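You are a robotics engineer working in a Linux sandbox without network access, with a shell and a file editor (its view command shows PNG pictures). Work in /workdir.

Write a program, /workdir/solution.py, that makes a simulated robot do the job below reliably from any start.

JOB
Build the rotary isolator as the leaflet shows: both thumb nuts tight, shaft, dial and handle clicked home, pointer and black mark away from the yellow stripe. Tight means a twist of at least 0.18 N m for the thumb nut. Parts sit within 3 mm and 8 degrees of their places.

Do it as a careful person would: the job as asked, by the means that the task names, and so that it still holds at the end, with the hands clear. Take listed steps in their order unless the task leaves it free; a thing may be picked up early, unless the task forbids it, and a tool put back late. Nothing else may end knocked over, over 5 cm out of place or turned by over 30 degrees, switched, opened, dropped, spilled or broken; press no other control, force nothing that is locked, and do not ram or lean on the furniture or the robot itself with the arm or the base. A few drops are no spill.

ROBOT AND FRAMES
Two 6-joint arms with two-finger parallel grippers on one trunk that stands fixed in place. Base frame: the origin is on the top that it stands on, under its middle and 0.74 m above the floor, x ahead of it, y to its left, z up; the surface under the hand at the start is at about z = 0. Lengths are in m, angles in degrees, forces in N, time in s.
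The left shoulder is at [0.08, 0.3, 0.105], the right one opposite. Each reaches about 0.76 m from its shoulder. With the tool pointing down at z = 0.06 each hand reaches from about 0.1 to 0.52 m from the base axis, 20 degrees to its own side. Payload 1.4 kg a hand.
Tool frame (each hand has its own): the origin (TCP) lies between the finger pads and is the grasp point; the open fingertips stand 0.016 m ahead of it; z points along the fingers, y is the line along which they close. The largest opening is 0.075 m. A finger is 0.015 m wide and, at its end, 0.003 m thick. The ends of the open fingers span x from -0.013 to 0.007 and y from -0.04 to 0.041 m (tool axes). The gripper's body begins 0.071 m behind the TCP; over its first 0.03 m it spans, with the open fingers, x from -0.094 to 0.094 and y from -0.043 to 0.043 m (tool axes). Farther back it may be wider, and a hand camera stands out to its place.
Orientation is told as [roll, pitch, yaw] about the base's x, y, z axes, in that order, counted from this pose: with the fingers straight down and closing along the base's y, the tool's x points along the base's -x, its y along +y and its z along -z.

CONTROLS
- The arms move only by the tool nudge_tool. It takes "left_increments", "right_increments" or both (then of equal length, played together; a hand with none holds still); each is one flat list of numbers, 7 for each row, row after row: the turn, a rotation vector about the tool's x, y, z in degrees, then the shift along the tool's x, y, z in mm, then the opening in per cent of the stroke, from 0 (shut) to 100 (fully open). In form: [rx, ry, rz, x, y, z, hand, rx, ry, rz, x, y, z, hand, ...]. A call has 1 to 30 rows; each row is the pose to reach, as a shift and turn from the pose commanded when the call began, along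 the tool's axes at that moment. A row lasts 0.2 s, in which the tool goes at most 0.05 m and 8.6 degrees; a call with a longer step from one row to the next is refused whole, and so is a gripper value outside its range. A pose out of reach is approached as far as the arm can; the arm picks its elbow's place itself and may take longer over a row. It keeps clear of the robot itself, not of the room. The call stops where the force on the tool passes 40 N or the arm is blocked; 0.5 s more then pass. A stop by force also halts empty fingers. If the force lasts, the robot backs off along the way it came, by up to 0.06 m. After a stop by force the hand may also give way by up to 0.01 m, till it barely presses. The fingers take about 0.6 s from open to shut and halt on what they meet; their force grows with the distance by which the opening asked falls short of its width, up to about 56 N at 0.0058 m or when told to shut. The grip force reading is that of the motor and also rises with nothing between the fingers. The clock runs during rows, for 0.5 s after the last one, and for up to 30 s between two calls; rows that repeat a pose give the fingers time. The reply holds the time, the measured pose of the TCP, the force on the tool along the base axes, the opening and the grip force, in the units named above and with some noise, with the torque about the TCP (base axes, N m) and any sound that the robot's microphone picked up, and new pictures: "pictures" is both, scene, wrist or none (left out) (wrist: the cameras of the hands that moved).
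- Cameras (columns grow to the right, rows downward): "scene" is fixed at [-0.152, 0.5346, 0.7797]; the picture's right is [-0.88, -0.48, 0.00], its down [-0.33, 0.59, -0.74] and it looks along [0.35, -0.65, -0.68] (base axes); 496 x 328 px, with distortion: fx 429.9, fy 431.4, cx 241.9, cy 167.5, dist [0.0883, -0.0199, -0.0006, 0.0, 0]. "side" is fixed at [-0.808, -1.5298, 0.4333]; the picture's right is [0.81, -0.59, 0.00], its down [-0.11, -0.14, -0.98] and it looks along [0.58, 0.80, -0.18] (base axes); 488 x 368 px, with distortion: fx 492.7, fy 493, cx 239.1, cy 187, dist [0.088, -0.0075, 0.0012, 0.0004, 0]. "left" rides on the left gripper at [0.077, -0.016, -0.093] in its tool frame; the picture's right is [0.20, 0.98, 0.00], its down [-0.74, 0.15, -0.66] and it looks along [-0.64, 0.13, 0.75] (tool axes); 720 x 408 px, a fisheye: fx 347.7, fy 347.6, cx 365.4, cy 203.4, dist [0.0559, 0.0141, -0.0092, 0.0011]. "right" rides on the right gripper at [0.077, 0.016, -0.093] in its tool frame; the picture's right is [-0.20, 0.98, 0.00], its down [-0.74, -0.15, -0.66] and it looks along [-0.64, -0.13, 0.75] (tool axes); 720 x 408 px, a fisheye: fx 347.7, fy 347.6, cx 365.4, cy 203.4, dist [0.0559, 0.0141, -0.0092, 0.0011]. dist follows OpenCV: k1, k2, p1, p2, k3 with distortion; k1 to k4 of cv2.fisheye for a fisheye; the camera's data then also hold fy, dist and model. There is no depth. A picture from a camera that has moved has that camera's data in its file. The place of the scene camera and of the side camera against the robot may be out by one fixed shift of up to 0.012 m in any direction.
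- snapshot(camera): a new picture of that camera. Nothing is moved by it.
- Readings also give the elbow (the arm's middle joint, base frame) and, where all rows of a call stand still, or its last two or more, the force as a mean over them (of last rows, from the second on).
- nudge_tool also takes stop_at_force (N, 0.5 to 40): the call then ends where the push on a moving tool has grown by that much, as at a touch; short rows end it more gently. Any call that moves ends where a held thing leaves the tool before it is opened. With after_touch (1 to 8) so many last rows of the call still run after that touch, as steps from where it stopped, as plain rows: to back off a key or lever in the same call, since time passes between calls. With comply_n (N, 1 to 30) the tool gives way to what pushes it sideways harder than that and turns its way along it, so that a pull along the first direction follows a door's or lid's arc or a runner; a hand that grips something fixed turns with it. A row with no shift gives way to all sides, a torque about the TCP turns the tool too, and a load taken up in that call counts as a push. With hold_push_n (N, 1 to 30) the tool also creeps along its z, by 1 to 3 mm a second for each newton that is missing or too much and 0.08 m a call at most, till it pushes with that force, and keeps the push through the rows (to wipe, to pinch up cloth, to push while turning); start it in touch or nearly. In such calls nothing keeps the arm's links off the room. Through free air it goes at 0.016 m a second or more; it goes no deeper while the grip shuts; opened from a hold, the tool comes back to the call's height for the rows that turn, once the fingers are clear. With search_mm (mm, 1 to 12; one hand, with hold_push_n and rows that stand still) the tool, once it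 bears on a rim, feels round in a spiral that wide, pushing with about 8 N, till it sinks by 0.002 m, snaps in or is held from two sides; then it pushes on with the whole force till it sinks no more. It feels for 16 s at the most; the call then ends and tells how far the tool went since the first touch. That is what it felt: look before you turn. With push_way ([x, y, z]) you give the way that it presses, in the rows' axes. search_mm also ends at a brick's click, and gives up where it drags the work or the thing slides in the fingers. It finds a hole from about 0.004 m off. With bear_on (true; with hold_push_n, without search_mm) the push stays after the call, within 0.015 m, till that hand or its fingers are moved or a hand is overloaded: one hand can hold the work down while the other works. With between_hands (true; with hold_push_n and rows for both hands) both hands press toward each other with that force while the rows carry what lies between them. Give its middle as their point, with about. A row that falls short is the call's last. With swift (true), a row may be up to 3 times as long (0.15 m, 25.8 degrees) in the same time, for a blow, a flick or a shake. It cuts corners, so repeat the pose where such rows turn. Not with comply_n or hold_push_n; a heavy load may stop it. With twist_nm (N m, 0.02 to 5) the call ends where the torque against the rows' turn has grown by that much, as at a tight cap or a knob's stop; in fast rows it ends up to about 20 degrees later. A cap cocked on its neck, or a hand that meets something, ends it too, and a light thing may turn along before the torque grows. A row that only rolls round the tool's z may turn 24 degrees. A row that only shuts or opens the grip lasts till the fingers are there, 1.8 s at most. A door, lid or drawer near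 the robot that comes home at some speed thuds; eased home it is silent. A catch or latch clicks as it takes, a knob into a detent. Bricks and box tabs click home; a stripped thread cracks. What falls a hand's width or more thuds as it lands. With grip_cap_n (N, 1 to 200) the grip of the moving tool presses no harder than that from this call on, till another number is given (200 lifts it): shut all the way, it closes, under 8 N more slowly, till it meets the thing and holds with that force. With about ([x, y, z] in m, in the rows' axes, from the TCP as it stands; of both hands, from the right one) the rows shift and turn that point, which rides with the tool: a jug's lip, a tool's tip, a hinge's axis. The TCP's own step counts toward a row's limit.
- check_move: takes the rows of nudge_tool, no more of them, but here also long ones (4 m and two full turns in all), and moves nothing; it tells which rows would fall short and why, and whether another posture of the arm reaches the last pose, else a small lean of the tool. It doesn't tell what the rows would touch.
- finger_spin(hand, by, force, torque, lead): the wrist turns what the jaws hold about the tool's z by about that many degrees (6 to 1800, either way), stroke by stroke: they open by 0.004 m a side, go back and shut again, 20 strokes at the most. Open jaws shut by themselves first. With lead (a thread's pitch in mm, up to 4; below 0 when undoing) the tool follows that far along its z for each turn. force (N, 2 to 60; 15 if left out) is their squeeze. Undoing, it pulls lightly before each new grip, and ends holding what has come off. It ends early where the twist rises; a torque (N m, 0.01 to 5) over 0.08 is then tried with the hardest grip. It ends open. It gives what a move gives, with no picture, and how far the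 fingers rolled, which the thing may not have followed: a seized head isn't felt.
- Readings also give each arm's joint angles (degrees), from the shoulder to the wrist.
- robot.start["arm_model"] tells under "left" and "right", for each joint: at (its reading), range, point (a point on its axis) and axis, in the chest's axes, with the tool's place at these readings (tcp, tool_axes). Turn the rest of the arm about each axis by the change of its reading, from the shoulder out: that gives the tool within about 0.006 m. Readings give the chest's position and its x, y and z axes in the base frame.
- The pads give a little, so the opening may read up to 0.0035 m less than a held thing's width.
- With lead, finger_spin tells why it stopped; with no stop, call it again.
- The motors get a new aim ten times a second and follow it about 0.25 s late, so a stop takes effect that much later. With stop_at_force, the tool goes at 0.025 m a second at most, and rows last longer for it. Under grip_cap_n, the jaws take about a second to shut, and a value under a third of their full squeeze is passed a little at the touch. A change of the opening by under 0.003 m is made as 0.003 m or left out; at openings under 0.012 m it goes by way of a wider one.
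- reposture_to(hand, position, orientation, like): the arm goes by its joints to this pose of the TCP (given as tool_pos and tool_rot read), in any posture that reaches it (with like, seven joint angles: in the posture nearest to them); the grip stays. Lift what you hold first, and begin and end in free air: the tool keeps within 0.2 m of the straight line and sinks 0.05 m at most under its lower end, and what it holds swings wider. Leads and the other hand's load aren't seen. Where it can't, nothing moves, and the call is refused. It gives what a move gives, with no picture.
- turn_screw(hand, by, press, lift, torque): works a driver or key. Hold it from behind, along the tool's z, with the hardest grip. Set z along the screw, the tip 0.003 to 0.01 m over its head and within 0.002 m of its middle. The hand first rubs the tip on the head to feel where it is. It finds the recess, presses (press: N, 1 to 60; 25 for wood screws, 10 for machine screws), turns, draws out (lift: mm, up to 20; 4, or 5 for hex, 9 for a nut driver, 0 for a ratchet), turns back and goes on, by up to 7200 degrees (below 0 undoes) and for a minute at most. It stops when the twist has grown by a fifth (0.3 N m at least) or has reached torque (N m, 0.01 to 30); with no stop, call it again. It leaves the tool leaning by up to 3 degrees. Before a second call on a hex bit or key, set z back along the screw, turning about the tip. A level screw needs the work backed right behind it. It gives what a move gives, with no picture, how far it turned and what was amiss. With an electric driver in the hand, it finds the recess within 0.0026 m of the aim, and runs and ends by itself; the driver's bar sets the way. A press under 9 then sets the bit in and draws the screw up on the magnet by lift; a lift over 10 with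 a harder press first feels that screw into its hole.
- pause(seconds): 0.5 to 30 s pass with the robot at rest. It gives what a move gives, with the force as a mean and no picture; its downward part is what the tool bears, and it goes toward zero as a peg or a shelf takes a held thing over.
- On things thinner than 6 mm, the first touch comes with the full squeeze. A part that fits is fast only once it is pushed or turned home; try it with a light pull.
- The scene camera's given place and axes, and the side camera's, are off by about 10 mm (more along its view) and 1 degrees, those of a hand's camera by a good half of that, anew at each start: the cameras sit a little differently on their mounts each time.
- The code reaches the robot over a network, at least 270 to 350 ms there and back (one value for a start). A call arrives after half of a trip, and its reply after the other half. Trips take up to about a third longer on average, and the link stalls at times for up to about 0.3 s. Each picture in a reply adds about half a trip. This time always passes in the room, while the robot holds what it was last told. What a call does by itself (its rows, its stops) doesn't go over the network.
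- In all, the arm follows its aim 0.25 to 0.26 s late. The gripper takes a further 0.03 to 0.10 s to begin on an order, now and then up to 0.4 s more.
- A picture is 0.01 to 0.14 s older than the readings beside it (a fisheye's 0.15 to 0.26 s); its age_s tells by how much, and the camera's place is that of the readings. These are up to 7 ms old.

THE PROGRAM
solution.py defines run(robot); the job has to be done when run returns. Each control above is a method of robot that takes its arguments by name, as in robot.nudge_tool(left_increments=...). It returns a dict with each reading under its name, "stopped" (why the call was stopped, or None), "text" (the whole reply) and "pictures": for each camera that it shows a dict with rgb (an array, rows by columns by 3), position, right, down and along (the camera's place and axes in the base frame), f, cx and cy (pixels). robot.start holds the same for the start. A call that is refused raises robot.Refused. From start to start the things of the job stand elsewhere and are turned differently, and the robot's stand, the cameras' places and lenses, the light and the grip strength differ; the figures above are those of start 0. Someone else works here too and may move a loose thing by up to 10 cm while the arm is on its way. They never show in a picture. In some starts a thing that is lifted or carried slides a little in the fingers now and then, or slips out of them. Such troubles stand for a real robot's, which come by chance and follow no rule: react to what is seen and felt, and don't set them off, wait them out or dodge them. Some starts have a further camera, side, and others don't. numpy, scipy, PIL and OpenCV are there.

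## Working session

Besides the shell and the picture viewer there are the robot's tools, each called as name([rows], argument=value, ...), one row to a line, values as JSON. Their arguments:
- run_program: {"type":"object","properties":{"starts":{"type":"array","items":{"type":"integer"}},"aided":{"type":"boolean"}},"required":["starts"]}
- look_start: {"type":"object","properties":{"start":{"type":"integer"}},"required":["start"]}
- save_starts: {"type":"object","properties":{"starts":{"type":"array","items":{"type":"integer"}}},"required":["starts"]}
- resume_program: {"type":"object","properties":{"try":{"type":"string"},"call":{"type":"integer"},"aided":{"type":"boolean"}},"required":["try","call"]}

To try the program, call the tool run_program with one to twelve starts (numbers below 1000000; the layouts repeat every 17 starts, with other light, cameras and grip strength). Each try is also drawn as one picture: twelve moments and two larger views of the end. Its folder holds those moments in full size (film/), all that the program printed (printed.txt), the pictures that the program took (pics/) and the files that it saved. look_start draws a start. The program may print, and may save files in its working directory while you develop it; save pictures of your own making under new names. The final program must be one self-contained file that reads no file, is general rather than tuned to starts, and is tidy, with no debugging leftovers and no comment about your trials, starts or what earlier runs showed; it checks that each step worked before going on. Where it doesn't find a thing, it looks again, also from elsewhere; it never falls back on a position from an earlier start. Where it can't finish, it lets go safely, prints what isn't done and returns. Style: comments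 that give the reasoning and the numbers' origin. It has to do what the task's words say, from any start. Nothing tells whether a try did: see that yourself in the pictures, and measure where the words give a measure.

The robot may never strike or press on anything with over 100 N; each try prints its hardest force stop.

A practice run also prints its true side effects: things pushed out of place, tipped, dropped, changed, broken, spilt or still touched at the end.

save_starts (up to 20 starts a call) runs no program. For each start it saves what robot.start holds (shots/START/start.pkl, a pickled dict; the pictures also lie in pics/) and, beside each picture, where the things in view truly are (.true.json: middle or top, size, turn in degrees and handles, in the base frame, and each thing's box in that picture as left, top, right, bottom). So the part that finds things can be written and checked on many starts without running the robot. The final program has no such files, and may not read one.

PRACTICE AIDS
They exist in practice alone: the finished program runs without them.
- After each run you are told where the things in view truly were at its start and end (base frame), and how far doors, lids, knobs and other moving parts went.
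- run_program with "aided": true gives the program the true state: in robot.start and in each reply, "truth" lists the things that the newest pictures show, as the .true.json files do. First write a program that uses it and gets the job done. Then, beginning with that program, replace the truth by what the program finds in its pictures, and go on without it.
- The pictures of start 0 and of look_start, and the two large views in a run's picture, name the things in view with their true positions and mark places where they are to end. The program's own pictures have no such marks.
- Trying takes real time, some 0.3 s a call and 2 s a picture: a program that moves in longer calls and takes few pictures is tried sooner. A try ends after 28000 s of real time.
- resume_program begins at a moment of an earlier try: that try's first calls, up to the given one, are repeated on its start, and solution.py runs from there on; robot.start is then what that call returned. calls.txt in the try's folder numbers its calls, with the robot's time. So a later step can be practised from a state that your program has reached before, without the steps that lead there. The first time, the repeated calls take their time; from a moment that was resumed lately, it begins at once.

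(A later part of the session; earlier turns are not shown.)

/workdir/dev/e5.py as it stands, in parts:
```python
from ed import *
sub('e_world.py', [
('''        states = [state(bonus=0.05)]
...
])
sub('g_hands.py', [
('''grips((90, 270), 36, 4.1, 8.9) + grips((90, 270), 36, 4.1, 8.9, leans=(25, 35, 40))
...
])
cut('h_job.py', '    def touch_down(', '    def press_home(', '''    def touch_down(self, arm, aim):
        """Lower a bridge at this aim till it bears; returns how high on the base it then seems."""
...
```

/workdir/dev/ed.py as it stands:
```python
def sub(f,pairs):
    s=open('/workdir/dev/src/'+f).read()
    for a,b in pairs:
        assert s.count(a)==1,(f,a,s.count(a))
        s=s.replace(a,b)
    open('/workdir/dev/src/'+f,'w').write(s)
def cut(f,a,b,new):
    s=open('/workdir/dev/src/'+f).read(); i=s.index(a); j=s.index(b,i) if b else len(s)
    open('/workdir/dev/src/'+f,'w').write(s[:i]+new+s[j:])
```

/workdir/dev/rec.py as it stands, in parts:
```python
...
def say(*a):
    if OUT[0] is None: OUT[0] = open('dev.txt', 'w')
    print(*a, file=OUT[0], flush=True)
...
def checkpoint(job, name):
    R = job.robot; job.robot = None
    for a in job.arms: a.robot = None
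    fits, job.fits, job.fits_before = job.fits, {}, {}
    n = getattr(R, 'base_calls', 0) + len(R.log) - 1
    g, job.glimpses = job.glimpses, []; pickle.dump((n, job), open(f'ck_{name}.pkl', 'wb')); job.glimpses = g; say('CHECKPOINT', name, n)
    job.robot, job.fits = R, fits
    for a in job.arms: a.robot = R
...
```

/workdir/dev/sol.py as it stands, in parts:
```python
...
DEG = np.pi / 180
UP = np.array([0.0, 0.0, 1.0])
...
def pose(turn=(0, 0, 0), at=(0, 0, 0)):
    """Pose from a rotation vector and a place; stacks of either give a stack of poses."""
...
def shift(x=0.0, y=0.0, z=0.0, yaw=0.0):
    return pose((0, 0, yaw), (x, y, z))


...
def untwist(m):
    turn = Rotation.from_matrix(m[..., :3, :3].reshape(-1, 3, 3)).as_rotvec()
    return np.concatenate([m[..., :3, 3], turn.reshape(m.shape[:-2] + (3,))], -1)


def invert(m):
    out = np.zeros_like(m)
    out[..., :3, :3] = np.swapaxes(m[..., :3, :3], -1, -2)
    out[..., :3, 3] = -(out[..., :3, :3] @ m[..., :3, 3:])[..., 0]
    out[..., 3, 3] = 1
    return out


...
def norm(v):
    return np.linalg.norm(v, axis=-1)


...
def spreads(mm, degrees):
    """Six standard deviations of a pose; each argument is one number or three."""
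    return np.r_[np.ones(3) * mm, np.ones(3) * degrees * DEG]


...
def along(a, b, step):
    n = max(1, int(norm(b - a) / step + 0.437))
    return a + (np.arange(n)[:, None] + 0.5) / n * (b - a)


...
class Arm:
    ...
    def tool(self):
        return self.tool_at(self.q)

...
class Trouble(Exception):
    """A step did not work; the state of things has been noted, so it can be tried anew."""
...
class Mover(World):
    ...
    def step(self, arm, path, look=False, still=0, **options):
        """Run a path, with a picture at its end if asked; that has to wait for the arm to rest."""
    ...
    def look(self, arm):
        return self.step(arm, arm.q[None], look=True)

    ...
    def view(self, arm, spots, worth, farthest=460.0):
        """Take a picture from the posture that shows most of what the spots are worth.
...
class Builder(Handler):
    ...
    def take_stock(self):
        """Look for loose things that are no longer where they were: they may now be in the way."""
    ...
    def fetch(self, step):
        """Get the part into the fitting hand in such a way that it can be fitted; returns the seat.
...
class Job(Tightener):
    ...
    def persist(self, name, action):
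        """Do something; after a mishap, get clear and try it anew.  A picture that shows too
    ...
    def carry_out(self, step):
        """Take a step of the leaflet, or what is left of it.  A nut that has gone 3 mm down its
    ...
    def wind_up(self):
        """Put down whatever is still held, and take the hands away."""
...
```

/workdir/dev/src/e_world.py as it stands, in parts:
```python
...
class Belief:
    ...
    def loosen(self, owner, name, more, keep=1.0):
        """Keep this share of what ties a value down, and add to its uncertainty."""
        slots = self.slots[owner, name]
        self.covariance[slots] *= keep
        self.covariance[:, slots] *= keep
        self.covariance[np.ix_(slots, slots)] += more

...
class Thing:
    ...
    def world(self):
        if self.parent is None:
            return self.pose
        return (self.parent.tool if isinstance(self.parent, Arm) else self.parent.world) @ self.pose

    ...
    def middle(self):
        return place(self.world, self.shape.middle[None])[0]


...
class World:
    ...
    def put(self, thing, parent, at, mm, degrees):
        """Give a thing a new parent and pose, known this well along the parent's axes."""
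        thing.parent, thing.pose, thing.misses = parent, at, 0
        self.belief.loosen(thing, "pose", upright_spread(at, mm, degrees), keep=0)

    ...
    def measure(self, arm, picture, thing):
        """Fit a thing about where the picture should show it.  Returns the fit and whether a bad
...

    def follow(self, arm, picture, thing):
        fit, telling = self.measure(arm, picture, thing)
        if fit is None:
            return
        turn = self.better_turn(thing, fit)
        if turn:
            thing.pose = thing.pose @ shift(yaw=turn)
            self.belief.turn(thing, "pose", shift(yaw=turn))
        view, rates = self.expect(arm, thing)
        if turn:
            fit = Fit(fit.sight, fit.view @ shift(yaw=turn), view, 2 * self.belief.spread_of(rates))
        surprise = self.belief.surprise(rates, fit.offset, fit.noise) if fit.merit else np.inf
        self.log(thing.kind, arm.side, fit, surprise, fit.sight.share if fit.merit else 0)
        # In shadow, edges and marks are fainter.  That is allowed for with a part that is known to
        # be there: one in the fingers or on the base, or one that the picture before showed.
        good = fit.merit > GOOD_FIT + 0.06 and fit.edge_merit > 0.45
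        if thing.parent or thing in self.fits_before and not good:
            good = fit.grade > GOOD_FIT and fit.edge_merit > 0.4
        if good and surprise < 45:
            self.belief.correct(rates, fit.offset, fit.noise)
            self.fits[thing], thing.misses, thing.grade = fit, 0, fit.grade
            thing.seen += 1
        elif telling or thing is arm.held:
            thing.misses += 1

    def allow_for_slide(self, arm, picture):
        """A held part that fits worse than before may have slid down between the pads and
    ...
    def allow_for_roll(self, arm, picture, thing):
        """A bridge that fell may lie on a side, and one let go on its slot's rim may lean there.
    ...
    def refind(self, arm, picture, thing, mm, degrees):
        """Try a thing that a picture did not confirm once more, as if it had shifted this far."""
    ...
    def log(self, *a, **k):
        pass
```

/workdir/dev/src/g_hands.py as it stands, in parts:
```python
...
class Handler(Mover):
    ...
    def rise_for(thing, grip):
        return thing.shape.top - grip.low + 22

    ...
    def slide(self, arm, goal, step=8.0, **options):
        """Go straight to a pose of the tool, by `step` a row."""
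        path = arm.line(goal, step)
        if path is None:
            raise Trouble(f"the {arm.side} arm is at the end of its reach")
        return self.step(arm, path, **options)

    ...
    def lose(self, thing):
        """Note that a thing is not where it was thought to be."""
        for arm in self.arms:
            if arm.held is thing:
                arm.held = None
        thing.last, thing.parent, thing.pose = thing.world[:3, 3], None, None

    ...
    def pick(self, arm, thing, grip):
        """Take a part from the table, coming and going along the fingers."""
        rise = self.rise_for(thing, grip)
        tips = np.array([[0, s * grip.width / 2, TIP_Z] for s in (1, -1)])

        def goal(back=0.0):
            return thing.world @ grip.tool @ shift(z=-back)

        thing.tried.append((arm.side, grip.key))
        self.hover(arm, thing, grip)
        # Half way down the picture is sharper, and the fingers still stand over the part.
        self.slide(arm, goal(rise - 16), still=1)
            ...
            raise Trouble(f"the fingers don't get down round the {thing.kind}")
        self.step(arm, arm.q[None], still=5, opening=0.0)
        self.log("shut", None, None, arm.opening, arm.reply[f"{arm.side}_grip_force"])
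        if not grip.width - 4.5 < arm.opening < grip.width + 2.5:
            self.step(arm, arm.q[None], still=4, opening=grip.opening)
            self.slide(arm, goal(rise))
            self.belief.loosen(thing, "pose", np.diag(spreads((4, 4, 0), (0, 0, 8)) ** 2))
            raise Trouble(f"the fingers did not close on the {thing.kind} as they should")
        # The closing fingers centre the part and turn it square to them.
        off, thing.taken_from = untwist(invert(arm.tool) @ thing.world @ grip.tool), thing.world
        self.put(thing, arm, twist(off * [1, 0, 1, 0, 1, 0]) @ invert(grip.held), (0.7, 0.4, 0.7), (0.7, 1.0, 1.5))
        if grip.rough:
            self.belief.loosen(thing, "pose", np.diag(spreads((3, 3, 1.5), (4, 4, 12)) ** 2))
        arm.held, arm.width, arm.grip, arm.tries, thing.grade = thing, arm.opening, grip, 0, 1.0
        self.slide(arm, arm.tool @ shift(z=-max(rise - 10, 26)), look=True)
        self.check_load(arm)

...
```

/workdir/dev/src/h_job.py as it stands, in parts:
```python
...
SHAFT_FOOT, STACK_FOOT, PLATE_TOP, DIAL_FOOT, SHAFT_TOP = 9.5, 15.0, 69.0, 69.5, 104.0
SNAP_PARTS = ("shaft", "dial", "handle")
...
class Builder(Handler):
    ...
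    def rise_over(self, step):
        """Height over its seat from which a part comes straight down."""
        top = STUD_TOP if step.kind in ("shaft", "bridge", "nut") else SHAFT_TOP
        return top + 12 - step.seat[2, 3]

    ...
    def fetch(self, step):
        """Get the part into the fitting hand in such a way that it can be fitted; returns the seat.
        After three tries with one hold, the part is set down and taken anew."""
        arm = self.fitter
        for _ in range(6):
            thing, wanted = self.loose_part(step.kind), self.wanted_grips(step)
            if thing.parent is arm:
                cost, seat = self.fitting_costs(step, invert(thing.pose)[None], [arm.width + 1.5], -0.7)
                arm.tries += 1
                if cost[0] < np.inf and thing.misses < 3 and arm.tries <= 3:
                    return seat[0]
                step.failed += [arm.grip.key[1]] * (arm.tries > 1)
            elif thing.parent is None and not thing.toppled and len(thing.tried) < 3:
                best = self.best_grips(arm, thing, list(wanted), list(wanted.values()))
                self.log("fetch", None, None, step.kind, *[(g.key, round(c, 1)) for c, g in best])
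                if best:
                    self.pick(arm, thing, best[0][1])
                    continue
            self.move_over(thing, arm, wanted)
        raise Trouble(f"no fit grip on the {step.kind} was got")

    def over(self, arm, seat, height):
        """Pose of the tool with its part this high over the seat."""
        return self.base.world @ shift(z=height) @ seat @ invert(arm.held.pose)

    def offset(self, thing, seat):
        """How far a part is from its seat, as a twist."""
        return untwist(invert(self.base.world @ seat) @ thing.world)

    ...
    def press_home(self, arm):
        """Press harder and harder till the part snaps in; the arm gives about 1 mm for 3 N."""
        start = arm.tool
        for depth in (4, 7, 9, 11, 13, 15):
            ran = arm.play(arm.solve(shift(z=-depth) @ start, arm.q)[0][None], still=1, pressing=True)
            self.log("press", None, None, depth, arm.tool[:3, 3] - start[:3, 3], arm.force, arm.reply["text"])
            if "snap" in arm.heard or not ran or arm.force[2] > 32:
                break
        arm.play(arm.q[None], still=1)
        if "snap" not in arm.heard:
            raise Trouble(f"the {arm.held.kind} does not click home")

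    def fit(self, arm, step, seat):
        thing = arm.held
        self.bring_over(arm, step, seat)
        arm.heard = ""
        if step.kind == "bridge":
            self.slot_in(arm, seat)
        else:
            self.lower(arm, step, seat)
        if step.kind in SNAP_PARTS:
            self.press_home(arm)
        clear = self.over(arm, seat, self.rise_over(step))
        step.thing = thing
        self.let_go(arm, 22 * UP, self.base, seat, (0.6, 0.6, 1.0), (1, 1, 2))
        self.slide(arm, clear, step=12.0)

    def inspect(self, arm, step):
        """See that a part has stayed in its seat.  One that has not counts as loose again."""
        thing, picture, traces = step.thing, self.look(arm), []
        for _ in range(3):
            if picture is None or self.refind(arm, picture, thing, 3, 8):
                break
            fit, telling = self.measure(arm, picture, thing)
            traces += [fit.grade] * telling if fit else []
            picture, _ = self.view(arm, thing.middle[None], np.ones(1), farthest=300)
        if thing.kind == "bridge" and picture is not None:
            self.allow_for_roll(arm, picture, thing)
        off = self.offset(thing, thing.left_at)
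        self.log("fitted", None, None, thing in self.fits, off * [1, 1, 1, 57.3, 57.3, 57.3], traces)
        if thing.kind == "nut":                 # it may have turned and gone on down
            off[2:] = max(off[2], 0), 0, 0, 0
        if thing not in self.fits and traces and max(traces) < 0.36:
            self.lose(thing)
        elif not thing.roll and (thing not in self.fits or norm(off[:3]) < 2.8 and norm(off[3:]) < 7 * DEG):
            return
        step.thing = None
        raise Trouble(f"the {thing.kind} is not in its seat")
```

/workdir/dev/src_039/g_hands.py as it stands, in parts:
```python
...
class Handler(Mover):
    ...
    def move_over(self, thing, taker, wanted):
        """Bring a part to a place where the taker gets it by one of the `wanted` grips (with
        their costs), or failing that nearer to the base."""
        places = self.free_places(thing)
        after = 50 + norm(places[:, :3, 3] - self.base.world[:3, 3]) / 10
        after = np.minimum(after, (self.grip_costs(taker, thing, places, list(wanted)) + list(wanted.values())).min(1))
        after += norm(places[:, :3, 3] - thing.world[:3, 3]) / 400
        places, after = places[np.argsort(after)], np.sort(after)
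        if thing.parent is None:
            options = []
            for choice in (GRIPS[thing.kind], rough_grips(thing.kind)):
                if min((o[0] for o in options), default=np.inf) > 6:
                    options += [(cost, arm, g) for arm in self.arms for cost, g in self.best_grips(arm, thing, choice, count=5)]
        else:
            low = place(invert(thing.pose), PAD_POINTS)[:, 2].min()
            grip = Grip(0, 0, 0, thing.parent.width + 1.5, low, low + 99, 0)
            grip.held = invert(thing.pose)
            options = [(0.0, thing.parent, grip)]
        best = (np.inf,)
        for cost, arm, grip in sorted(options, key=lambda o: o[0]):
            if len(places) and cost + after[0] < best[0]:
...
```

```bash
cd /workdir/runs/048_start121; n=$(grep -n "not in its seat" dev.txt | head -1 | cut -d: -f1); sed -n "$((n-45)),$((n+25))p" dev.txt | cut -c1-200
```

```text
settle  1.11 [ 0.55 -0.23 -2.16  0.1  -0.19  0.14]
settle  1.02 [ 0.4  -0.71  0.34  0.21  0.42 -0.04]
settle  1.04 [ 0.4  -0.71  0.04  0.21  0.42 -0.04]
settle  1.34 [ 0.67 -0.96 -0.17  0.22  0.11 -0.05]
sink  [-0.18  0.3   4.09] [1.2 2.2 8.7] None
held  [  37.45    0.37   21.58 -179.36   -0.57    1.21]
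at  [-0.39  0.29 67.45  0.69  0.21  0.29]
CALL 148 365.7 stopped in row 2 (right hand): it sank and bears again, or is held from two sides; the commanded pose is now the measured one
feel  [-0.4  1.1  2.4] the right tool went since the first touch: [-0.0009, 0.0039, -0.0121] | stopped in row 2 (right hand): it sank and bears again, or is held from two sides; the commanded pose is 
PIC 42 call 149
  brown deck     r m=0.70 e=0.52 b=0.87 k=0.90 n=287 r=128 8.91 0.74
  end plate      r m=0.74 e=0.80 b=0.74 k=0.59 n=433 r=252 3.44 1.0
  shaft          r m=0.60 e=0.52 b=0.73 k=0.59 n=53 r=193 0.97 0.24
  cam            r m=0.80 e=0.85 b=0.70 k=0.80 n=150 r=235 2.05 1.0
held  [  37.43    0.35   21.58 -179.35   -0.58    1.3 ]
at  [-0.61  1.07 60.64  0.96 -7.51  0.74]
at  [-0.61  1.07 60.64  0.96 -7.51  0.74]
CALL 150 369.3 stopped in row 4 (right hand): the force on the tool changed by as much as was asked; the commanded pose now lies on the row's line, as far 
sink  [ 0.13  3.1  51.3 ] [-1.8  0.3 -0.5] stopped in row 4 (ri
held  [  37.43    0.35   21.58 -179.35   -0.58    1.3 ]
CALL 151 371.2 stopped in row 5 (right hand): the force on the tool changed by as much as was asked; the commanded pose now lies on the row's line, as far 
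sink  [ 0.54  7.62 45.97] [-2.6 -2.8 -6.6] stopped in row 5 (ri
held  [  37.43    0.35   21.58 -179.35   -0.58    1.3 ]
sink  [1.07 5.47 1.09] [1.6 6.2 1.6] None
held  [  37.43    0.35   21.58 -179.35   -0.58    1.3 ]
sink  [1.07 5.47 0.89] [0.8 4.3 1. ] None
held  [  37.43    0.35   21.58 -179.35   -0.58    1.3 ]
sink  [0.96 5.73 1.81] [-1.4  0.6 -1.2] None
held  [  37.43    0.35   21.58 -179.35   -0.58    1.3 ]
sink  [0.9  5.41 0.62] [-0.1  4.3  4.2] None
held  [  37.43    0.35   21.58 -179.35   -0.58    1.3 ]
at  [-6.09  1.01 -0.56 -0.17  1.84 -0.11]
PIC 43 call 157
  base           r m=0.72 e=0.64 b=0.67 k=0.99 n=160 r=163 14.42 0.33
  brown deck     r m=0.75 e=0.59 b=0.91 k=0.91 n=269 r=147 30.38 0.64
  end plate      r m=0.69 e=0.74 b=0.70 k=0.56 n=438 r=227 11.82 0.96
  shaft          r m=0.53 e=0.45 b=0.67 k=0.54 n=139 r=155 24.88 0.65
  cam            r m=0.83 e=0.84 b=0.78 k=0.89 n=150 r=198 9.82 1.0
PIC 44 call 159
  base           r m=0.83 e=0.71 b=0.95 k=0.97 n=171 r=241 16.88 0.35
  brown deck     r m=0.72 e=0.49 b=0.92 k=0.96 n=230 r=221 42.63 0.54
  black deck     r m=0.66 e=0.58 b=0.90 k=0.50 n=310 r=314 54.13 0.7
  end plate      r m=0.76 e=0.82 b=0.76 k=0.60 n=379 r=287 34.15 0.83
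  shaft          r m=0.64 e=0.57 b=0.76 k=0.61 n=139 r=232 13.62 0.61
fitted  True [-1.25 -0.48  3.24  0.3  -1.89 -0.35] []
TROUBLE  the brown deck is not in its seat
STEP  brown deck 5
move  brown deck right (37, 180, 0, 0, 0, 0) 3.17 [ 142. -469.] 29.63
check  every row is in reach
PIC 45 call 162
  base           r m=0.70 e=0.54 b=0.80 k=0.94 n=163 r=183 2.62 0.33
  brown deck     r m=0.80 e=0.71 b=0.83 k=0.98 n=237 r=168 19.95 0.6
  end plate      r m=0.68 e=0.74 b=0.68 k=0.55 n=346 r=237 6.67 0.8
  shaft          r m=0.63 e=0.59 b=0.73 k=0.58 n=139 r=176 14.02 0.66
  dial           r m=0.88 e=0.89 b=0.95 k=0.74 n=212 r=280 10.66 1.0
  bridge         r m=0.69 e=0.72 b=0.69 k=0.61 n=143 r=415 6.64 1.0
  bridge         r m=0.78 e=0.83 b=0.74 k=0.74 n=143 r=370 0.38 1.0
  bridge         r m=0.77 e=0.95 b=0.50 k=0.70 n=108 r=507 0.22 1.0
  nut            r m=0.72 e=0.85 b=0.65 k=0.52 n=122 r=259 8.76 1.0
  nut            r m=0.43 e=0.03 b=0.90 k=0.72 n=130 r=515 0.02 1.0
  cam            r m=0.83 e=0.84 b=0.83 k=0.82 n=150 r=222 13.33 1.0
  cam            r m=0.66 e=0.91 b=0.48 k=0.29 n=152 r=283 1.96 1.0
check  every row is in reach
settle  1.25 [-1.03  0.2  -0.13 -0.15 -0.57  0.07]
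PIC 46 call 165
  base           r m=0.78 e=0.62 b=0.95 k=0.94 n=136 r=162 3.45 0.28
  brown deck     r m=0.72 e=0.62 b=0.83 k=0.80 n=259 r=146 20.73 0.67
  end plate      r m=0.67 e=0.69 b=0.71 k=0.56 n=368 r=223 10.97 0.85
  shaft          r m=0.69 e=0.70 b=0.74 k=0.60 n=139 r=154 15.36 0.61
  dial           r m=0.85 e=0.85 b=0.95 k=0.67 n=227 r=267 5.72 1.0
  bridge         r m=0.77 e=0.77 b=0.71 k=0.85 n=143 r=408 1.67 1.0
```

```bash
cd /workdir/dev; cp -r src src_048; cat > /tmp/e.py <<'EOF'
from ed import *
sub('e_world.py', [
('''    def follow(self, arm, picture, thing):
        fit, telling''', '''    def follow(self, arm, picture, thing, may_shift=True):
        """Correct a thing's pose, and the arm's errors, by what the picture shows of it."""
        fit, telling'''),
('''            thing.seen += 1
        elif telling''', '''            thing.seen += 1
        elif good and thing is arm.held and may_shift:      # it has crept in the fingers
            self.belief.loosen(thing, "pose", np.diag(spreads(1.5, 1.5) ** 2))
            self.follow(arm, picture, thing, may_shift=False)
        elif telling'''),
])
sub('g_hands.py', [
('''        """Take a part from the table, coming and going along the fingers."""
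        rise = self.rise_for(thing, grip)
''', '''        """Take a part, coming and going along the fingers; off the shaft or a stud it goes straight up."""
        rise, threaded = self.rise_for(thing, grip), thing.parent is self.base and thing.kind != "bridge"
'''),
('''        # The closing fingers centre the part and turn it square to them.
        off, thing.taken_from = untwist(invert(arm.tool) @ thing.world @ grip.tool), thing.world
''', '''        if thing.parent is None:
            thing.taken_from = thing.world
        # The closing fingers centre the part and turn it square to them.
        off = untwist(invert(arm.tool) @ thing.world @ grip.tool)
'''),
('''        self.slide(arm, arm.tool @ shift(z=-max(rise - 10, 26)), look=True)
''', '''        away = (SHAFT_TOP + 12 - thing.world[2, 3]) * UP if threaded else -max(rise - 10, 26) * arm.tool[:3, 2]
        self.slide(arm, pose(at=away) @ arm.tool, step=4.0 if threaded else 8.0, look=True)
'''),
])
sub('h_job.py', [
('''            elif thing.parent is None and not thing.toppled and len(thing.tried) < 3:
''', '''            elif (thing.parent is None or thing.parent is self.base and thing.kind != "bridge") \\
                    and not thing.toppled and len(thing.tried) < 3:
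'''),
('''        for depth in (4, 7, 9, 11, 13, 15):
''', '''        for depth in (4, 7, 9, 11, 13, 15, 17, 19, 21):
'''),
('''            if "snap" in arm.heard or not ran or arm.force[2] > 32:
''', '''            if "snap" in arm.heard or not ran or arm.force[2] > (32 if depth < 15 else 21):
'''),
('''        clear = self.over(arm, seat, self.rise_over(step))
        step.thing = thing
''', '''        # A part that is down but seems to be beside its seat has taken the loose base along.
        aside = max(norm(self.offset(thing, seat)[:2]) - 1, 0)
        self.belief.loosen(self.base, "pose", np.diag(spreads((aside, aside, 0), (0, 0, 0.6 * aside)) ** 2))
        clear = self.over(arm, seat, self.rise_over(step))
        step.thing = thing
'''),
])
cut('h_job.py', '    def inspect(self, arm, step):', None, '''    def in_seat(self, thing):
        off = self.offset(thing, thing.left_at)
        if thing.kind == "nut":                 # it may have turned and gone on down
            off[2:] = max(off[2], 0), 0, 0, 0
        return norm(off[:3]) < 2.8 and norm(off[3:]) < 7 * DEG

    def inspect(self, arm, step):
        """See that a part has stayed in its seat.  One that seems not to have is measured afresh
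        from elsewhere, and if that agrees it counts as loose again.  One that has clicked is home."""
        thing, picture, traces, doubted = step.thing, self.look(arm), [], False
        for _ in range(3):
            if picture is None:
                break
            if not self.refind(arm, picture, thing, 3, 8):
                fit, telling = self.measure(arm, picture, thing)
                traces += [fit.grade] * telling if fit else []
            elif self.in_seat(thing) or doubted:
                break
            else:
                doubted = True
                self.belief.loosen(thing, "pose", np.diag(spreads(3, 3) ** 2))
                self.belief.loosen(self.base, "pose", np.diag(spreads((2, 2, 0), (0, 0, 2)) ** 2))
            picture, _ = self.view(arm, thing.middle[None], np.ones(1), farthest=300)
        if thing.kind == "bridge" and picture is not None:
            self.allow_for_roll(arm, picture, thing)
        self.log("fitted", None, None, thing in self.fits, self.offset(thing, thing.left_at) * [1, 1, 1, 57.3, 57.3, 57.3], traces, doubted)
        if thing.kind in SNAP_PARTS:
            if not self.in_seat(thing):
                self.put(thing, self.base, thing.left_at, 0.6, 1)
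            return
        if thing not in self.fits and traces and max(traces) < 0.36:
            self.lose(thing)
        elif not thing.roll and self.in_seat(thing):
            return
        step.thing = None
        raise Trouble(f"the {thing.kind} is not in its seat")
''')
EOF
PYTHONPATH=. python /tmp/e.py && bash build.sh && python -c "import sol" && grep -n "taken_from" src/*.py | cut -c1-160; cat fk.sh; cat t55.py | head -30
```

```text
src/e_world.py:63:        self.taken_from = self.left_at = None   # its pose when it was last picked up, and let go
src/g_hands.py:263:            thing.taken_from = thing.world
src/g_hands.py:322:            at = thing.taken_from
#!/bin/bash
cd /workdir/dev; bash build.sh; export OMP_NUM_THREADS=1 OPENBLAS_NUM_THREADS=1
for r in ${@:-028_start30 028_start31 028_start32 028_start33 028_start34 028_start35 028_start36 027_start20 028_start38 028_start39 028_start40 028_start46 027_start24 027_start25 027_start26 027_start27 027_start28}; do echo $r/ck_e.pkl; done | timeout 570 xargs -P2 -n1 python fake.py 2>&1 | grep -vE '^    |^Traceback' | sed -E 's/(brown|black|grey |bridg|end p|handl|shaft|cam|nut|dial)://g; s#/ck_e.pkl##' | cut -c1-200 | uniq | head -40
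import glob, re, sys, collections
out=collections.defaultdict(collections.Counter)
for d in sorted(sum((glob.glob(f'/workdir/runs/{p}*') for p in sys.argv[1:]), [])):
    try: lines=open(d + '/dev.txt').read().split('\n')
    except Exception: continue
    cur=None
    for l in lines:
        if l.startswith('fetch ') and '((' in l:
            kind=l[7:].split(' ((')[0].split()[-1]; key=eval(l.split('((')[1].split(')')[0]); cur=(kind,key[2])
        elif l.startswith('move'): cur=None
        elif cur and l.startswith('fitted'): out[cur]['ok']+=1; cur=None
        elif cur and l.startswith('TROUBLE'):
            t=l[9:]; t=next((w for w in ('left the tool',"can't be taken",'no longer','made out in',"base can't",'not go on','slot','click','sticks',"get down",'free way','did not close','slipped') if w in t), t[:25]); out[cur][t]+=1; cur=None
for k,v in sorted(out.items()): print(k,dict(v))
```

```bash
cd /workdir/dev; cat >> exps.py <<'EOF'
def refit(job, R):
    """every part that is not snapped is taken off the base again once, and fitted anew"""
    for step in job.steps:
        if step.kind in ('brown deck', 'grey deck', 'cam', 'end plate', 'nut') and job.done not in (5, 12):
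            job.take_stock()
            job.persist(step.kind, lambda: job.fit(job.fitter, step, job.fetch(step)))
            job.look(job.fitter); step.thing = None; rec.say('REFIT', step.kind)
        job.persist(step.kind, lambda: job.carry_out(step)); job.done += 1; rec.checkpoint(job, f'{job.done}')
    job.wind_up()
EOF
echo '{"exp":"refit"}' > cfg.json; cat ../solution.py
```

```text
import sys; sys.path.insert(0,'/workdir/dev')
from drive import run
```

run_program(starts=[123,131])

```text
start 123: the program ran to its end; ended at 4019 s after 1642 calls; force stops 0; side effects: none; picture: runs/049_start123/film.png
truly, at the start (base frame, m): contact deck middle [0.149, -0.038, 0.008], turned -141.0 degrees; contact bridge middle [0.121, -0.393, 0.005], turned -1.0 degrees; switch cam middle [0.43, -0.431, 0.006], turned -167.0 degrees; contact deck middle [0.344, 0.195, 0.008], turned -132.0 degrees; contact bridge middle [0.242, -0.48, 0.005], turned 31.0 degrees; switch cam middle [0.28, -0.589, 0.006], turned 100.0 degrees; contact deck middle [0.131, 0.085, 0.008], turned -8.0 degrees; contact bridge middle [0.424, -0.125, 0.005], turned 38.0 degrees; switch cam middle [0.145, -0.171, 0.006], turned 62.0 degrees; end plate middle [0.313, 0.072, 0.007], turned 85.0 degrees; square shaft middle [0.33, -0.025, 0.047], turned -71.0 degrees; thumb nut middle [0.413, -0.288, 0.007], turned 68.0 degrees; thumb nut middle [0.229, -0.365, 0.007], turned 178.0 degrees; dial plate middle [0.157, -0.291, 0.012], turned -117.0 degrees; switch handle middle [0.354, -0.474, 0.015], turned -157.0 degrees; leaflet middle [0.578, -0.18, 0.133], turned -90.0 degrees
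truly, at the end (base frame, m): contact deck middle [0.299, -0.143, 0.024], turned -95.0 degrees; contact bridge middle [0.28, -0.141, 0.057], turned -95.0 degrees; switch cam middle [0.3, -0.143, 0.041], turned -95.0 degrees; contact deck middle [0.3, -0.143, 0.04], turned -95.0 degrees; contact bridge middle [0.28, -0.141, 0.041], turned 85.0 degrees; switch cam middle [0.3, -0.143, 0.057], turned 86.0 degrees; contact deck middle [0.3, -0.143, 0.056], turned -95.0 degrees; contact bridge middle [0.279, -0.14, 0.025], turned 85.0 degrees; switch cam middle [0.3, -0.143, 0.026], turned 85.0 degrees; end plate middle [0.3, -0.144, 0.07], turned 85.0 degrees; square shaft middle [0.3, -0.143, 0.057], turned -95.0 degrees; thumb nut middle [0.423, -0.251, 0.012], turned 115.0 degrees; thumb nut middle [0.303, -0.105, 0.076], turned -41.0 degrees; dial plate middle [0.157, -0.291, 0.012], turned -117.0 degrees; switch handle middle [0.354, -0.474, 0.015], turned -157.0 degrees
bridge: the bridge is no longer where it was seen
bridge: the right arm was stopped: stopped in row 6 (right hand): the held thing left the tool; the commanded pose is now the measured one
bridge: the bridge does not go into its slot
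bridge: the bridge does not go into its slot
bridge: the bridge does not go into its slot
grey deck: the grey deck is not in its seat
nut: the right arm was stopped: stopped in row 8 (right hand): the held thing left the tool; the commanded pose is now the measured one
nut: the nut is nowhere to be seen
nut: the nut is nowhere to be seen
nut: the nut is nowhere to be seen
nut: the nut is nowhere to be seen
nut: the nut is nowhere to be seen
nut: the nut is nowhere to be seen
nut: the nut is nowhere to be seen
nut: the nut is nowhere to be seen
nut: the nut is nowhere to be seen
nut: the nut is nowhere to be seen
nut: the nut is nowhere to be seen
nut: the nut is nowhere to be seen
nut: the nut is nowhere to be seen
nut: the nut is nowhere to be seen
nut: the nut is nowhere to be seen
nut: the nut is nowhere to be seen
STOP 16 tries at the nut failed
done 12 cpu 487 wall 5184 MB 398

start 131: the simulator could not run this start; take another
```

```bash
cd /workdir/runs/049_start123; ls | head -30; ls pics | wc -l; grep -n "TROUBLE\|REFIT\|^fitted\|CHECKPOINT" dev.txt | cut -c1-170 | head -70
```

```text
calls.txt
ck_1.pkl
ck_10.pkl
ck_11.pkl
ck_12.pkl
ck_2.pkl
ck_3.pkl
ck_4.pkl
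ck_5.pkl
ck_6.pkl
ck_7.pkl
ck_8.pkl
ck_9.pkl
ck_e.pkl
dev.txt
film
film.png
log.pkl
pics
printed.txt
snaps.pkl
solution.py
1074
223:CHECKPOINT e 44
308:fitted  True [ 0.29  0.16 -0.39  0.41 -0.33 -0.01] [] False
309:CHECKPOINT 1 71
421:REFIT brown deck
543:fitted  True [ 0.44 -0.32  2.01 -1.07  0.79  0.02] [] False
544:CHECKPOINT 2 142
631:REFIT cam
781:fitted  True [ 0.17  0.13  0.63 -0.39  0.37  0.54] [] False
782:CHECKPOINT 3 211
806:TROUBLE  the bridge is no longer where it was seen
918:fitted  True [ 0.26  0.65 -0.25 -0.22 -0.18 -0.27] [] False
919:CHECKPOINT 4 250
1065:fitted  True [-0.05 -0.35  0.61 -0.33  0.    0.53] [] False
1066:CHECKPOINT 5 315
1169:fitted  True [-0.09  0.71  0.92 -0.52  0.29  1.29] [] False
1170:CHECKPOINT 6 344
1233:TROUBLE  the right arm was stopped: stopped in row 6 (right hand): the held thing left the tool; the commanded pose is now the measured one
1470:TROUBLE  the bridge does not go into its slot
1671:TROUBLE  the bridge does not go into its slot
1875:TROUBLE  the bridge does not go into its slot
1995:fitted  True [ 0.57  0.22 -0.44 -0.72 -0.15  0.19] [] False
1996:CHECKPOINT 7 576
2099:REFIT grey deck
2195:fitted  True [-0.61  0.96  9.41 -2.2  -4.88  0.71] [] True
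2196:TROUBLE  the grey deck is not in its seat
2285:fitted  True [-0.05  0.05  0.41 -0.21  0.61 -0.1 ] [] False
2286:CHECKPOINT 8 686
2378:REFIT cam
2484:fitted  True [-0.1   0.43  0.22 -0.75  0.31  1.07] [] False
2485:CHECKPOINT 9 741
2575:fitted  True [ 0.05  0.31 -0.2  -0.81 -0.03 -0.08] [] False
2576:CHECKPOINT 10 765
2653:REFIT end plate
2749:fitted  True [-0.44 -0.33  0.41  0.2   0.24 -0.1 ] [] False
2750:CHECKPOINT 11 840
2771:TROUBLE  the right arm was stopped: stopped in row 8 (right hand): the held thing left the tool; the commanded pose is now the measured one
2827:REFIT nut
3038:fitted  True [ 0.12  0.14 -1.55 -0.13 -0.03 -0.08] [] False
3181:CHECKPOINT 12 1014
3333:TROUBLE  the nut is nowhere to be seen
3466:TROUBLE  the nut is nowhere to be seen
3611:TROUBLE  the nut is nowhere to be seen
3761:TROUBLE  the nut is nowhere to be seen
3903:TROUBLE  the nut is nowhere to be seen
4041:TROUBLE  the nut is nowhere to be seen
4184:TROUBLE  the nut is nowhere to be seen
4333:TROUBLE  the nut is nowhere to be seen
4471:TROUBLE  the nut is nowhere to be seen
4613:TROUBLE  the nut is nowhere to be seen
4775:TROUBLE  the nut is nowhere to be seen
4922:TROUBLE  the nut is nowhere to be seen
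5081:TROUBLE  the nut is nowhere to be seen
5238:TROUBLE  the nut is nowhere to be seen
5380:TROUBLE  the nut is nowhere to be seen
5532:TROUBLE  the nut is nowhere to be seen
```

View /workdir/runs/049_start123/film.png

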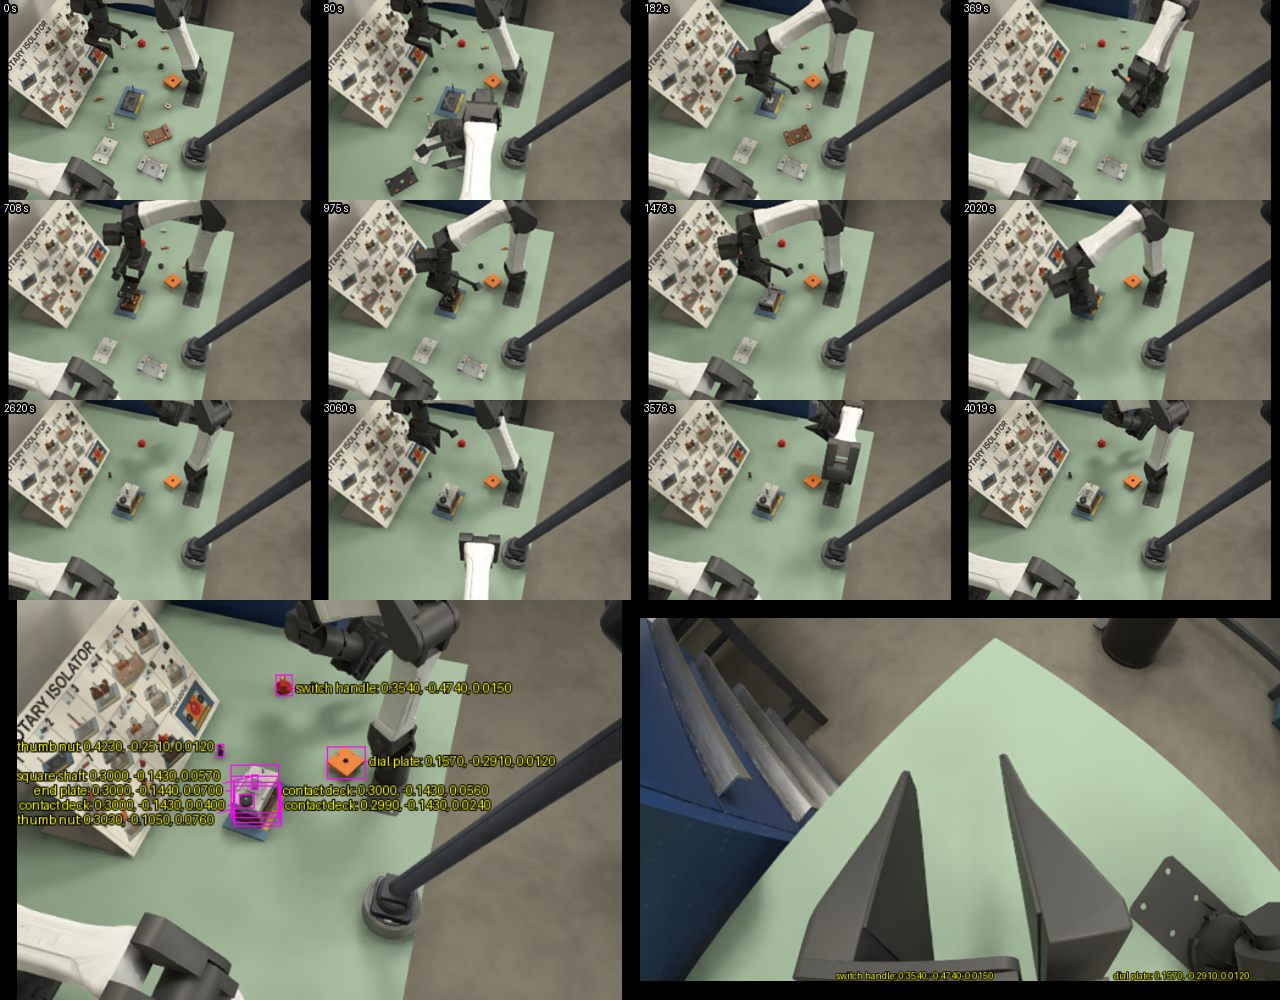

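```bash
cd /workdir/dev; sed -n 1,249p src/b_shapes.py | cut -c1-170
```

```text
# --------------------------------------------------------------------------- shapes

class Solids:
    """A union of convex solids, each the hull of its corners."""

    def __init__(self, corner_sets):
        self.corner_sets = [np.asarray(c, float) for c in corner_sets]
        planes = [np.unique(ConvexHull(c).equations.round(6), axis=0) for c in self.corner_sets]
        self.first = np.cumsum([0] + [len(p) for p in planes[:-1]])
        self.normals, self.offsets = np.vstack(planes)[:, :3], np.vstack(planes)[:, 3]
        self.corners = np.vstack(self.corner_sets)
        self.middle = (self.corners.min(0) + self.corners.max(0)) / 2
        self.radius = norm(self.corners - self.middle).max()

    def distance(self, points):
        """Distance to the nearest solid, below 0 inside; near edges it errs on the small side."""
        above = (points @ self.normals.T + self.offsets).astype(np.float32)
        return np.maximum.reduceat(above, self.first, axis=-1).min(-1)

    def hides(self, eye, points, grow=-0.1):
        """Whether the line from the eye to each point runs through a solid."""
        rate = (points - eye) @ self.normals.T
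        rate[rate == 0] = 1e-12
        cut = (grow - self.offsets - self.normals @ eye) / rate
        enters = np.maximum.reduceat(np.where(rate < 0, cut, 0), self.first, axis=1)
        leaves = np.minimum.reduceat(np.where(rate > 0, cut, 1), self.first, axis=1)
        return ((enters < leaves) & (enters < 1) & (leaves > 0)).any(1)


def rect(width, depth, x=0.0, y=0.0):
    return np.array([[-width, -depth], [width, -depth], [width, depth], [-width, depth]]) / 2 + [x, y]


def oval(width, depth=None, x=0.0, y=0.0, sides=16):
    a = np.arange(sides) * 2 * np.pi / sides
    return np.c_[np.cos(a) * width / 2 + x, np.sin(a) * (depth or width) / 2 + y]


def raised(outline, *heights):
    return np.vstack([np.c_[outline, np.full(len(outline), z)] for z in heights])


def outward(outline):
    side = np.roll(outline, -1, 0) - outline
    return np.c_[side[:, 1], -side[:, 0], np.zeros(len(side))] / norm(side)[:, None]


def inset(outline, points):
    """How far each point lies inside a convex outline, seen from above."""
    normals = outward(outline)[:, :2]
    return ((normals * outline).sum(1) - points[:, :2] @ normals.T).min(1)


def along(a, b, step):
    n = max(1, int(norm(b - a) / step + 0.437))
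    return a + (np.arange(n)[:, None] + 0.5) / n * (b - a)


class Shape(Solids):
    """A part as upright prisms (outline, foot, top, colour) with flat marks (outline, height,
    colour) on their upper faces; a mark without colour is a hole.  It is sampled into edge
    points, which a pose is fitted to, and into coloured skin points, which tell parts apart."""

    def __init__(self, prisms, marks=(), step=2.5, holes_below=()):
        super().__init__([raised(outline, foot, top) for outline, foot, top, _ in prisms])
        self.sample_edges(prisms, marks, holes_below, step)
        self.sample_skin(prisms, marks, holes_below, step)
        _, one_per_cell = np.unique((self.points / 4).round(), axis=0, return_index=True)
        self.hull_points = self.points[one_per_cell]
        self.top = self.corners[:, 2].max()
        wider = (self.corners[:, None, :2] + oval(16, sides=8)).reshape(-1, 2)
        wider = wider[ConvexHull(wider).vertices]
        self.ring = raised(np.vstack([along(a, b, 4) for a, b in zip(wider, np.roll(wider, 1, 0))]), 0)

    def sample_edges(self, prisms, marks, holes_below, step):
        lines = []                                  # from, to, the normals of the two faces
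        for outline, foot, top, _ in prisms:
            low, high, normals = raised(outline, foot), raised(outline, top), outward(outline)
            for i in range(len(outline)):
                lines += [(high[i - 1], high[i], UP, normals[i - 1]),
                          (low[i - 1], low[i], -UP, normals[i - 1]),
                          (low[i], high[i], normals[i - 1], normals[i])]
        for outline, z, side in [m[:2] + (UP,) for m in marks] + [h + (-UP,) for h in holes_below]:
            ring = raised(outline, z)
            lines += [(ring[i - 1], ring[i], side, side) for i in range(len(ring))]
        rows = [(p, (b - a) / norm(b - a), n1, n2) for a, b, n1, n2 in lines for p in along(a, b, step)]
        points, ways, n1, n2 = map(np.array, zip(*rows))
        # An edge of a prism is none of the part where a neighbour covers it or carries its face on.
        one, other, both = (self.distance(points + 0.1 * v) < 0 for v in (n1 - n2, n2 - n1, n1 + n2))
        keep = ~((one != other) & ~both | one & other & both) | (n1 == n2).all(1)
        self.points, self.ways, self.faces = points[keep], ways[keep], (n1[keep], n2[keep])
        self.rounded = ((n1 * n2).sum(1) > 0.8)[keep] & (np.abs(self.ways[:, 2]) > 0.5)

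    def sample_skin(self, prisms, marks, holes_below, step):
        def fill(outline, z, pitch, margin):
            low, high = outline.min(0), outline.max(0)
            xs, ys = (along(low[k:k + 1], high[k:k + 1], pitch)[:, 0] for k in (0, 1))
            grid = raised(np.array(list(itertools.product(xs, ys))), z)
            return grid[inset(outline, grid) > margin]

        patches = []                                # points, normal, colour, whether it is a mark
        for outline, foot, top, colour in prisms:
            patches += [(fill(outline, top, 2 * step, 0.7), UP, colour, False),
                        (fill(outline, foot, 2 * step, 0.7), -UP, colour, False)]
            heights = along(np.array([foot]), np.array([top]), 2 * step)[:, 0]
            for i, normal in enumerate(outward(outline)):
                side = along(outline[i], outline[(i + 1) % len(outline)], 2 * step)
                patches.append((raised(side, *heights), normal, colour, False))
        rows = []
        for points, normal, colour, _ in patches:
            bare = self.distance(points + 0.1 * normal) > 0
            for outline, z, *_ in list(marks) + list(holes_below):
                bare &= (np.abs(points[:, 2] - z) > 1) | (inset(outline, points) < -0.7)
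            rows += [(p, normal, colour, False) for p in points[bare]]
        for outline, z, colour in marks:
            if colour:
                pitch = max(1.5, np.ptp(outline, axis=0).prod() ** 0.5 / 4)
                rows += [(p, UP, colour, True) for p in fill(outline, z, pitch, 0.6)]
        self.skin, self.skin_normals, self.skin_colours, self.marked = map(np.array, zip(*rows))

    def edges_seen_from(self, eye):
        """Edge points in view; the seams of a rounded side count only as its outline."""
        one, other = (((eye - self.points) * n).sum(1) > 0 for n in self.faces)
        index = np.flatnonzero(np.where(self.rounded, one != other, one | other))
        return index[~self.hides(eye, self.points[index])]

    def skin_seen_from(self, eye):
        sight = eye - self.skin
        index = np.flatnonzero((sight * self.skin_normals).sum(1) > 0.3 * norm(sight))
        return index[~self.hides(eye, self.skin[index])]


# Each part's origin is the middle of its foot; its -y side faces the yellow stripe when it is
# built in.  The sizes were measured in close pictures of the parts.
STUD_X, STUD_TOP, BLOCK_TOP = 38.0, 83.0, 16.0
DECK_HEIGHT, DECK_FLOOR, SLOT_Y, RIM, BRIDGE_SIDE = 16.0, 4.0, -20.0, 3.0, 9.0


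def rolled(angle):
    """Pose of a bridge that has rolled about its length, against one upright on the same floor."""
    half = BRIDGE_SIDE / 2
    return shift(z=half * (abs(np.cos(angle)) + abs(np.sin(angle)))) @ pose((angle, 0, 0)) @ shift(z=-half)


def fallen_shaft(quarter):
    """Pose of the shaft lying along +x, on its tip and the long or (turned a quarter) short edge of its foot."""
    half = 13 if quarter else 10
    return shift(z=half) @ pose((0, np.pi / 2 + (half - 3.8) / 87.6, 0)) @ shift(yaw=(1 - quarter) * np.pi / 2)


def frame_walls(width, depth, wall, y, foot, top, colour):
    return ([(rect(width, wall, 0, y + s * (depth - wall) / 2), foot, top, colour) for s in (-1, 1)]
            + [(rect(wall, depth - 2 * wall, s * (width - wall) / 2, y), foot, top, colour) for s in (-1, 1)])


def deck_shape(colour):
    blocks = [(rect(19, 56, s * 37.5), DECK_FLOOR, DECK_HEIGHT, colour) for s in (-1, 1)]
    holes = [oval(7.1, x=-STUD_X), oval(7.1, x=STUD_X), oval(12)]
    return Shape([(rect(94, 56), 0, DECK_FLOOR, colour)] + blocks
                 + frame_walls(40, 13.5, 1.5, SLOT_Y, DECK_FLOOR, DECK_FLOOR + RIM, colour),
                 [(holes[0], DECK_HEIGHT, None), (holes[1], DECK_HEIGHT, None), (holes[2], DECK_FLOOR, None)]
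                 + [(rect(7, 9, s * 24.5, SLOT_Y), DECK_FLOOR, "copper") for s in (-1, 1)],
                 holes_below=[(h, 0) for h in holes])


def plate_shape():
    holes = [oval(6.9, x=-STUD_X), oval(6.9, x=STUD_X), oval(11.8)]
    ribs = [(rect(44, 4, 0, s * 26), 5, 13, "white") for s in (-1, 1)]
    return Shape([(rect(94, 56), 0, 5, "white")] + ribs + frame_walls(30, 30, 2.5, 0, 5, 9.7, "white"),
                 [(h, 5, None) for h in holes], holes_below=[(h, 0) for h in holes])


SHAPES = {
    "base": Shape([(rect(140, 90), 0, 6, "blue"), (rect(94, 56), 6, BLOCK_TOP, "black")]
                  + [(oval(5.4, x=s * STUD_X), BLOCK_TOP, STUD_TOP, "steel") for s in (-1, 1)],
                  [(rect(26.8, 20.8), BLOCK_TOP, "black"), (rect(95, 10, 0, -37.2), 6, "yellow")], step=3),
    "shaft": Shape([(rect(26, 20), 0, 6, "white"), (rect(7.6, 7.6), 6, 93.6, "steel")], step=2),
    "brown deck": deck_shape("brown"),
    "black deck": deck_shape("black"),
    "grey deck": deck_shape("grey"),
    "cam": Shape([(oval(19, 26, sides=28), 0, 11, "white")],
                 [(rect(8.4, 8.4), 11, None)] + [(rect(4, 5, 0, s * 9.4), 11, "red") for s in (-1, 1)],
                 step=1.3, holes_below=[(rect(8.4, 8.4), 0)]),
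    # A bridge's rounded edges make it look half a millimetre narrower than it is.
    "bridge": Shape([(rect(36, BRIDGE_SIDE - 0.5), 0, BRIDGE_SIDE, "copper")],
                    [(oval(6, x=s * 13.4, sides=10), BRIDGE_SIDE + 0.9, "rivet") for s in (-1, 1)], step=1.3),
    "end plate": plate_shape(),
    "nut": Shape([(oval(26, sides=12), 3, 13, "black"), (oval(12, sides=12), 0, 3, "brass")],
                 [(oval(6.5), 13, None)], step=1.3),
    "dial": Shape([(rect(56, 56), 15.5, 24, "orange"), (rect(24, 24), 0, 15.5, "orange")],
                  [(oval(12), 24, None), (rect(8, 8, 0, 24), 24, "ink")], step=2),
    "handle": Shape([(oval(38, sides=32), 0, 12, "red"),
                     (np.array([[-6, -19], [6, -19], [6, 11.5], [0, 19.5], [-6, 11.5]]), 12, 29, "red")],
                    [(np.array([[-3.8, 4], [3.8, 4], [0, 18]]), 29, "white")], step=1.5),
}
# The faces of a fallen shaft's foot may lie in such deep shade that their white doesn't show.
FALLEN_SHAFT = Shape([(rect(26, 20), 0, 6, "any"), (rect(7.6, 7.6), 6, 93.6, "steel")], step=2)

# The gripper in the tool's frame, from the robot's description and pictures of the hand.  A
# finger is a wedge that widens to -x and thickens outward; its y counts from its pad.
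TIP_Z = 16.0
STROKE = 75.0
FINGER_SECTIONS = [raised(np.array([[back, pad], [front, pad], [front, outer], [back, outer]]), z)
                   for z, back, front, pad, outer in ((TIP_Z + 0.5, -7, 5.5, 0, 3), (-11, -30.5, 6, 0, 8),
                                                      (-35, -53, 6.3, 1, 18), (-50, -74, 6.5, 1.5, 24),
                                                      (-58, -94, 6.5, 1.5, 25), (-71, -94, 6.5, 1.5, 25))]
FINGER = Solids([np.vstack(pair) for pair in zip(FINGER_SECTIONS, FINGER_SECTIONS[1:])])
HAND_BODY = Solids([raised(rect(102, 86, -43), -101, -71),          # rails
                    raised(rect(80, 76, -43), -200, -101),          # motor
                    raised(rect(80, 40, 35), -135, -105),           # the camera's bracket
                    raised(rect(36, 68, 84), -122, -84)])           # the camera, of either hand


def wire(solids, step):
    """Points on the edges of four-sided solids."""
    pairs = [(i, (i + 1) % 4 + 4 * (i // 4)) for i in range(8)] + [(i, i + 4) for i in range(4)]
    return np.vstack([solids.corners] + [along(c[i], c[j], step) for c in solids.corner_sets
                                         for i, j in pairs if norm(c[i] - c[j]) > step])


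FINGER_POINTS, BODY_POINTS = np.unique(wire(FINGER, 11), axis=0), wire(HAND_BODY, 30)
# The robot's own fixtures: the camera pole at the origin, and each arm's plate and column.
FIXTURES = Solids([np.vstack([raised(oval(105, sides=8), 0, 60), raised(oval(70, x=-110, sides=8), 450)])]
                  + [raised(outline + [60, y], foot, top) for y in (-300, 300) for outline, foot, top in
                     ((rect(72, 200), 0, 5), (oval(80, sides=8), 0, 70), (oval(104, sides=8), 70, 135))])
# The leaflet is an A-frame 420 wide, 194 deep and 263 high; its top lies 160 behind its front edge.
# It is charted by its foot, so its top, which a hand passes closest, gets 20 mm more all round.
LEAFLET = Solids([[(s * x, y, z) for s in (-1, 1) for x, y, z in ((210, 0, 0), (210, 194, 0), (230, 194, 283), (230, 155, 283))]])


def hand_points(opening):
    finger = FINGER_POINTS + [0, opening / 2, 0]
    return np.vstack([finger, finger * [1, -1, 1], BODY_POINTS])


def hand_distance(points, opening):
    """Distance of points (tool frame) from the gripper."""
    folded = points.copy()
    folded[..., 1] = np.abs(points[..., 1]) - opening / 2
    return np.minimum(FINGER.distance(folded), HAND_BODY.distance(points))


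def fingers_hide(eye, points, opening, grow):
    """Whether a finger stands between the eye and each point (tool frame)."""
    root = [0, opening / 2, 0]
    return np.any([FINGER.hides(eye * side - root, points * side - root, grow)
                   for side in ([1, 1, 1], [1, -1, 1])], axis=0)
```

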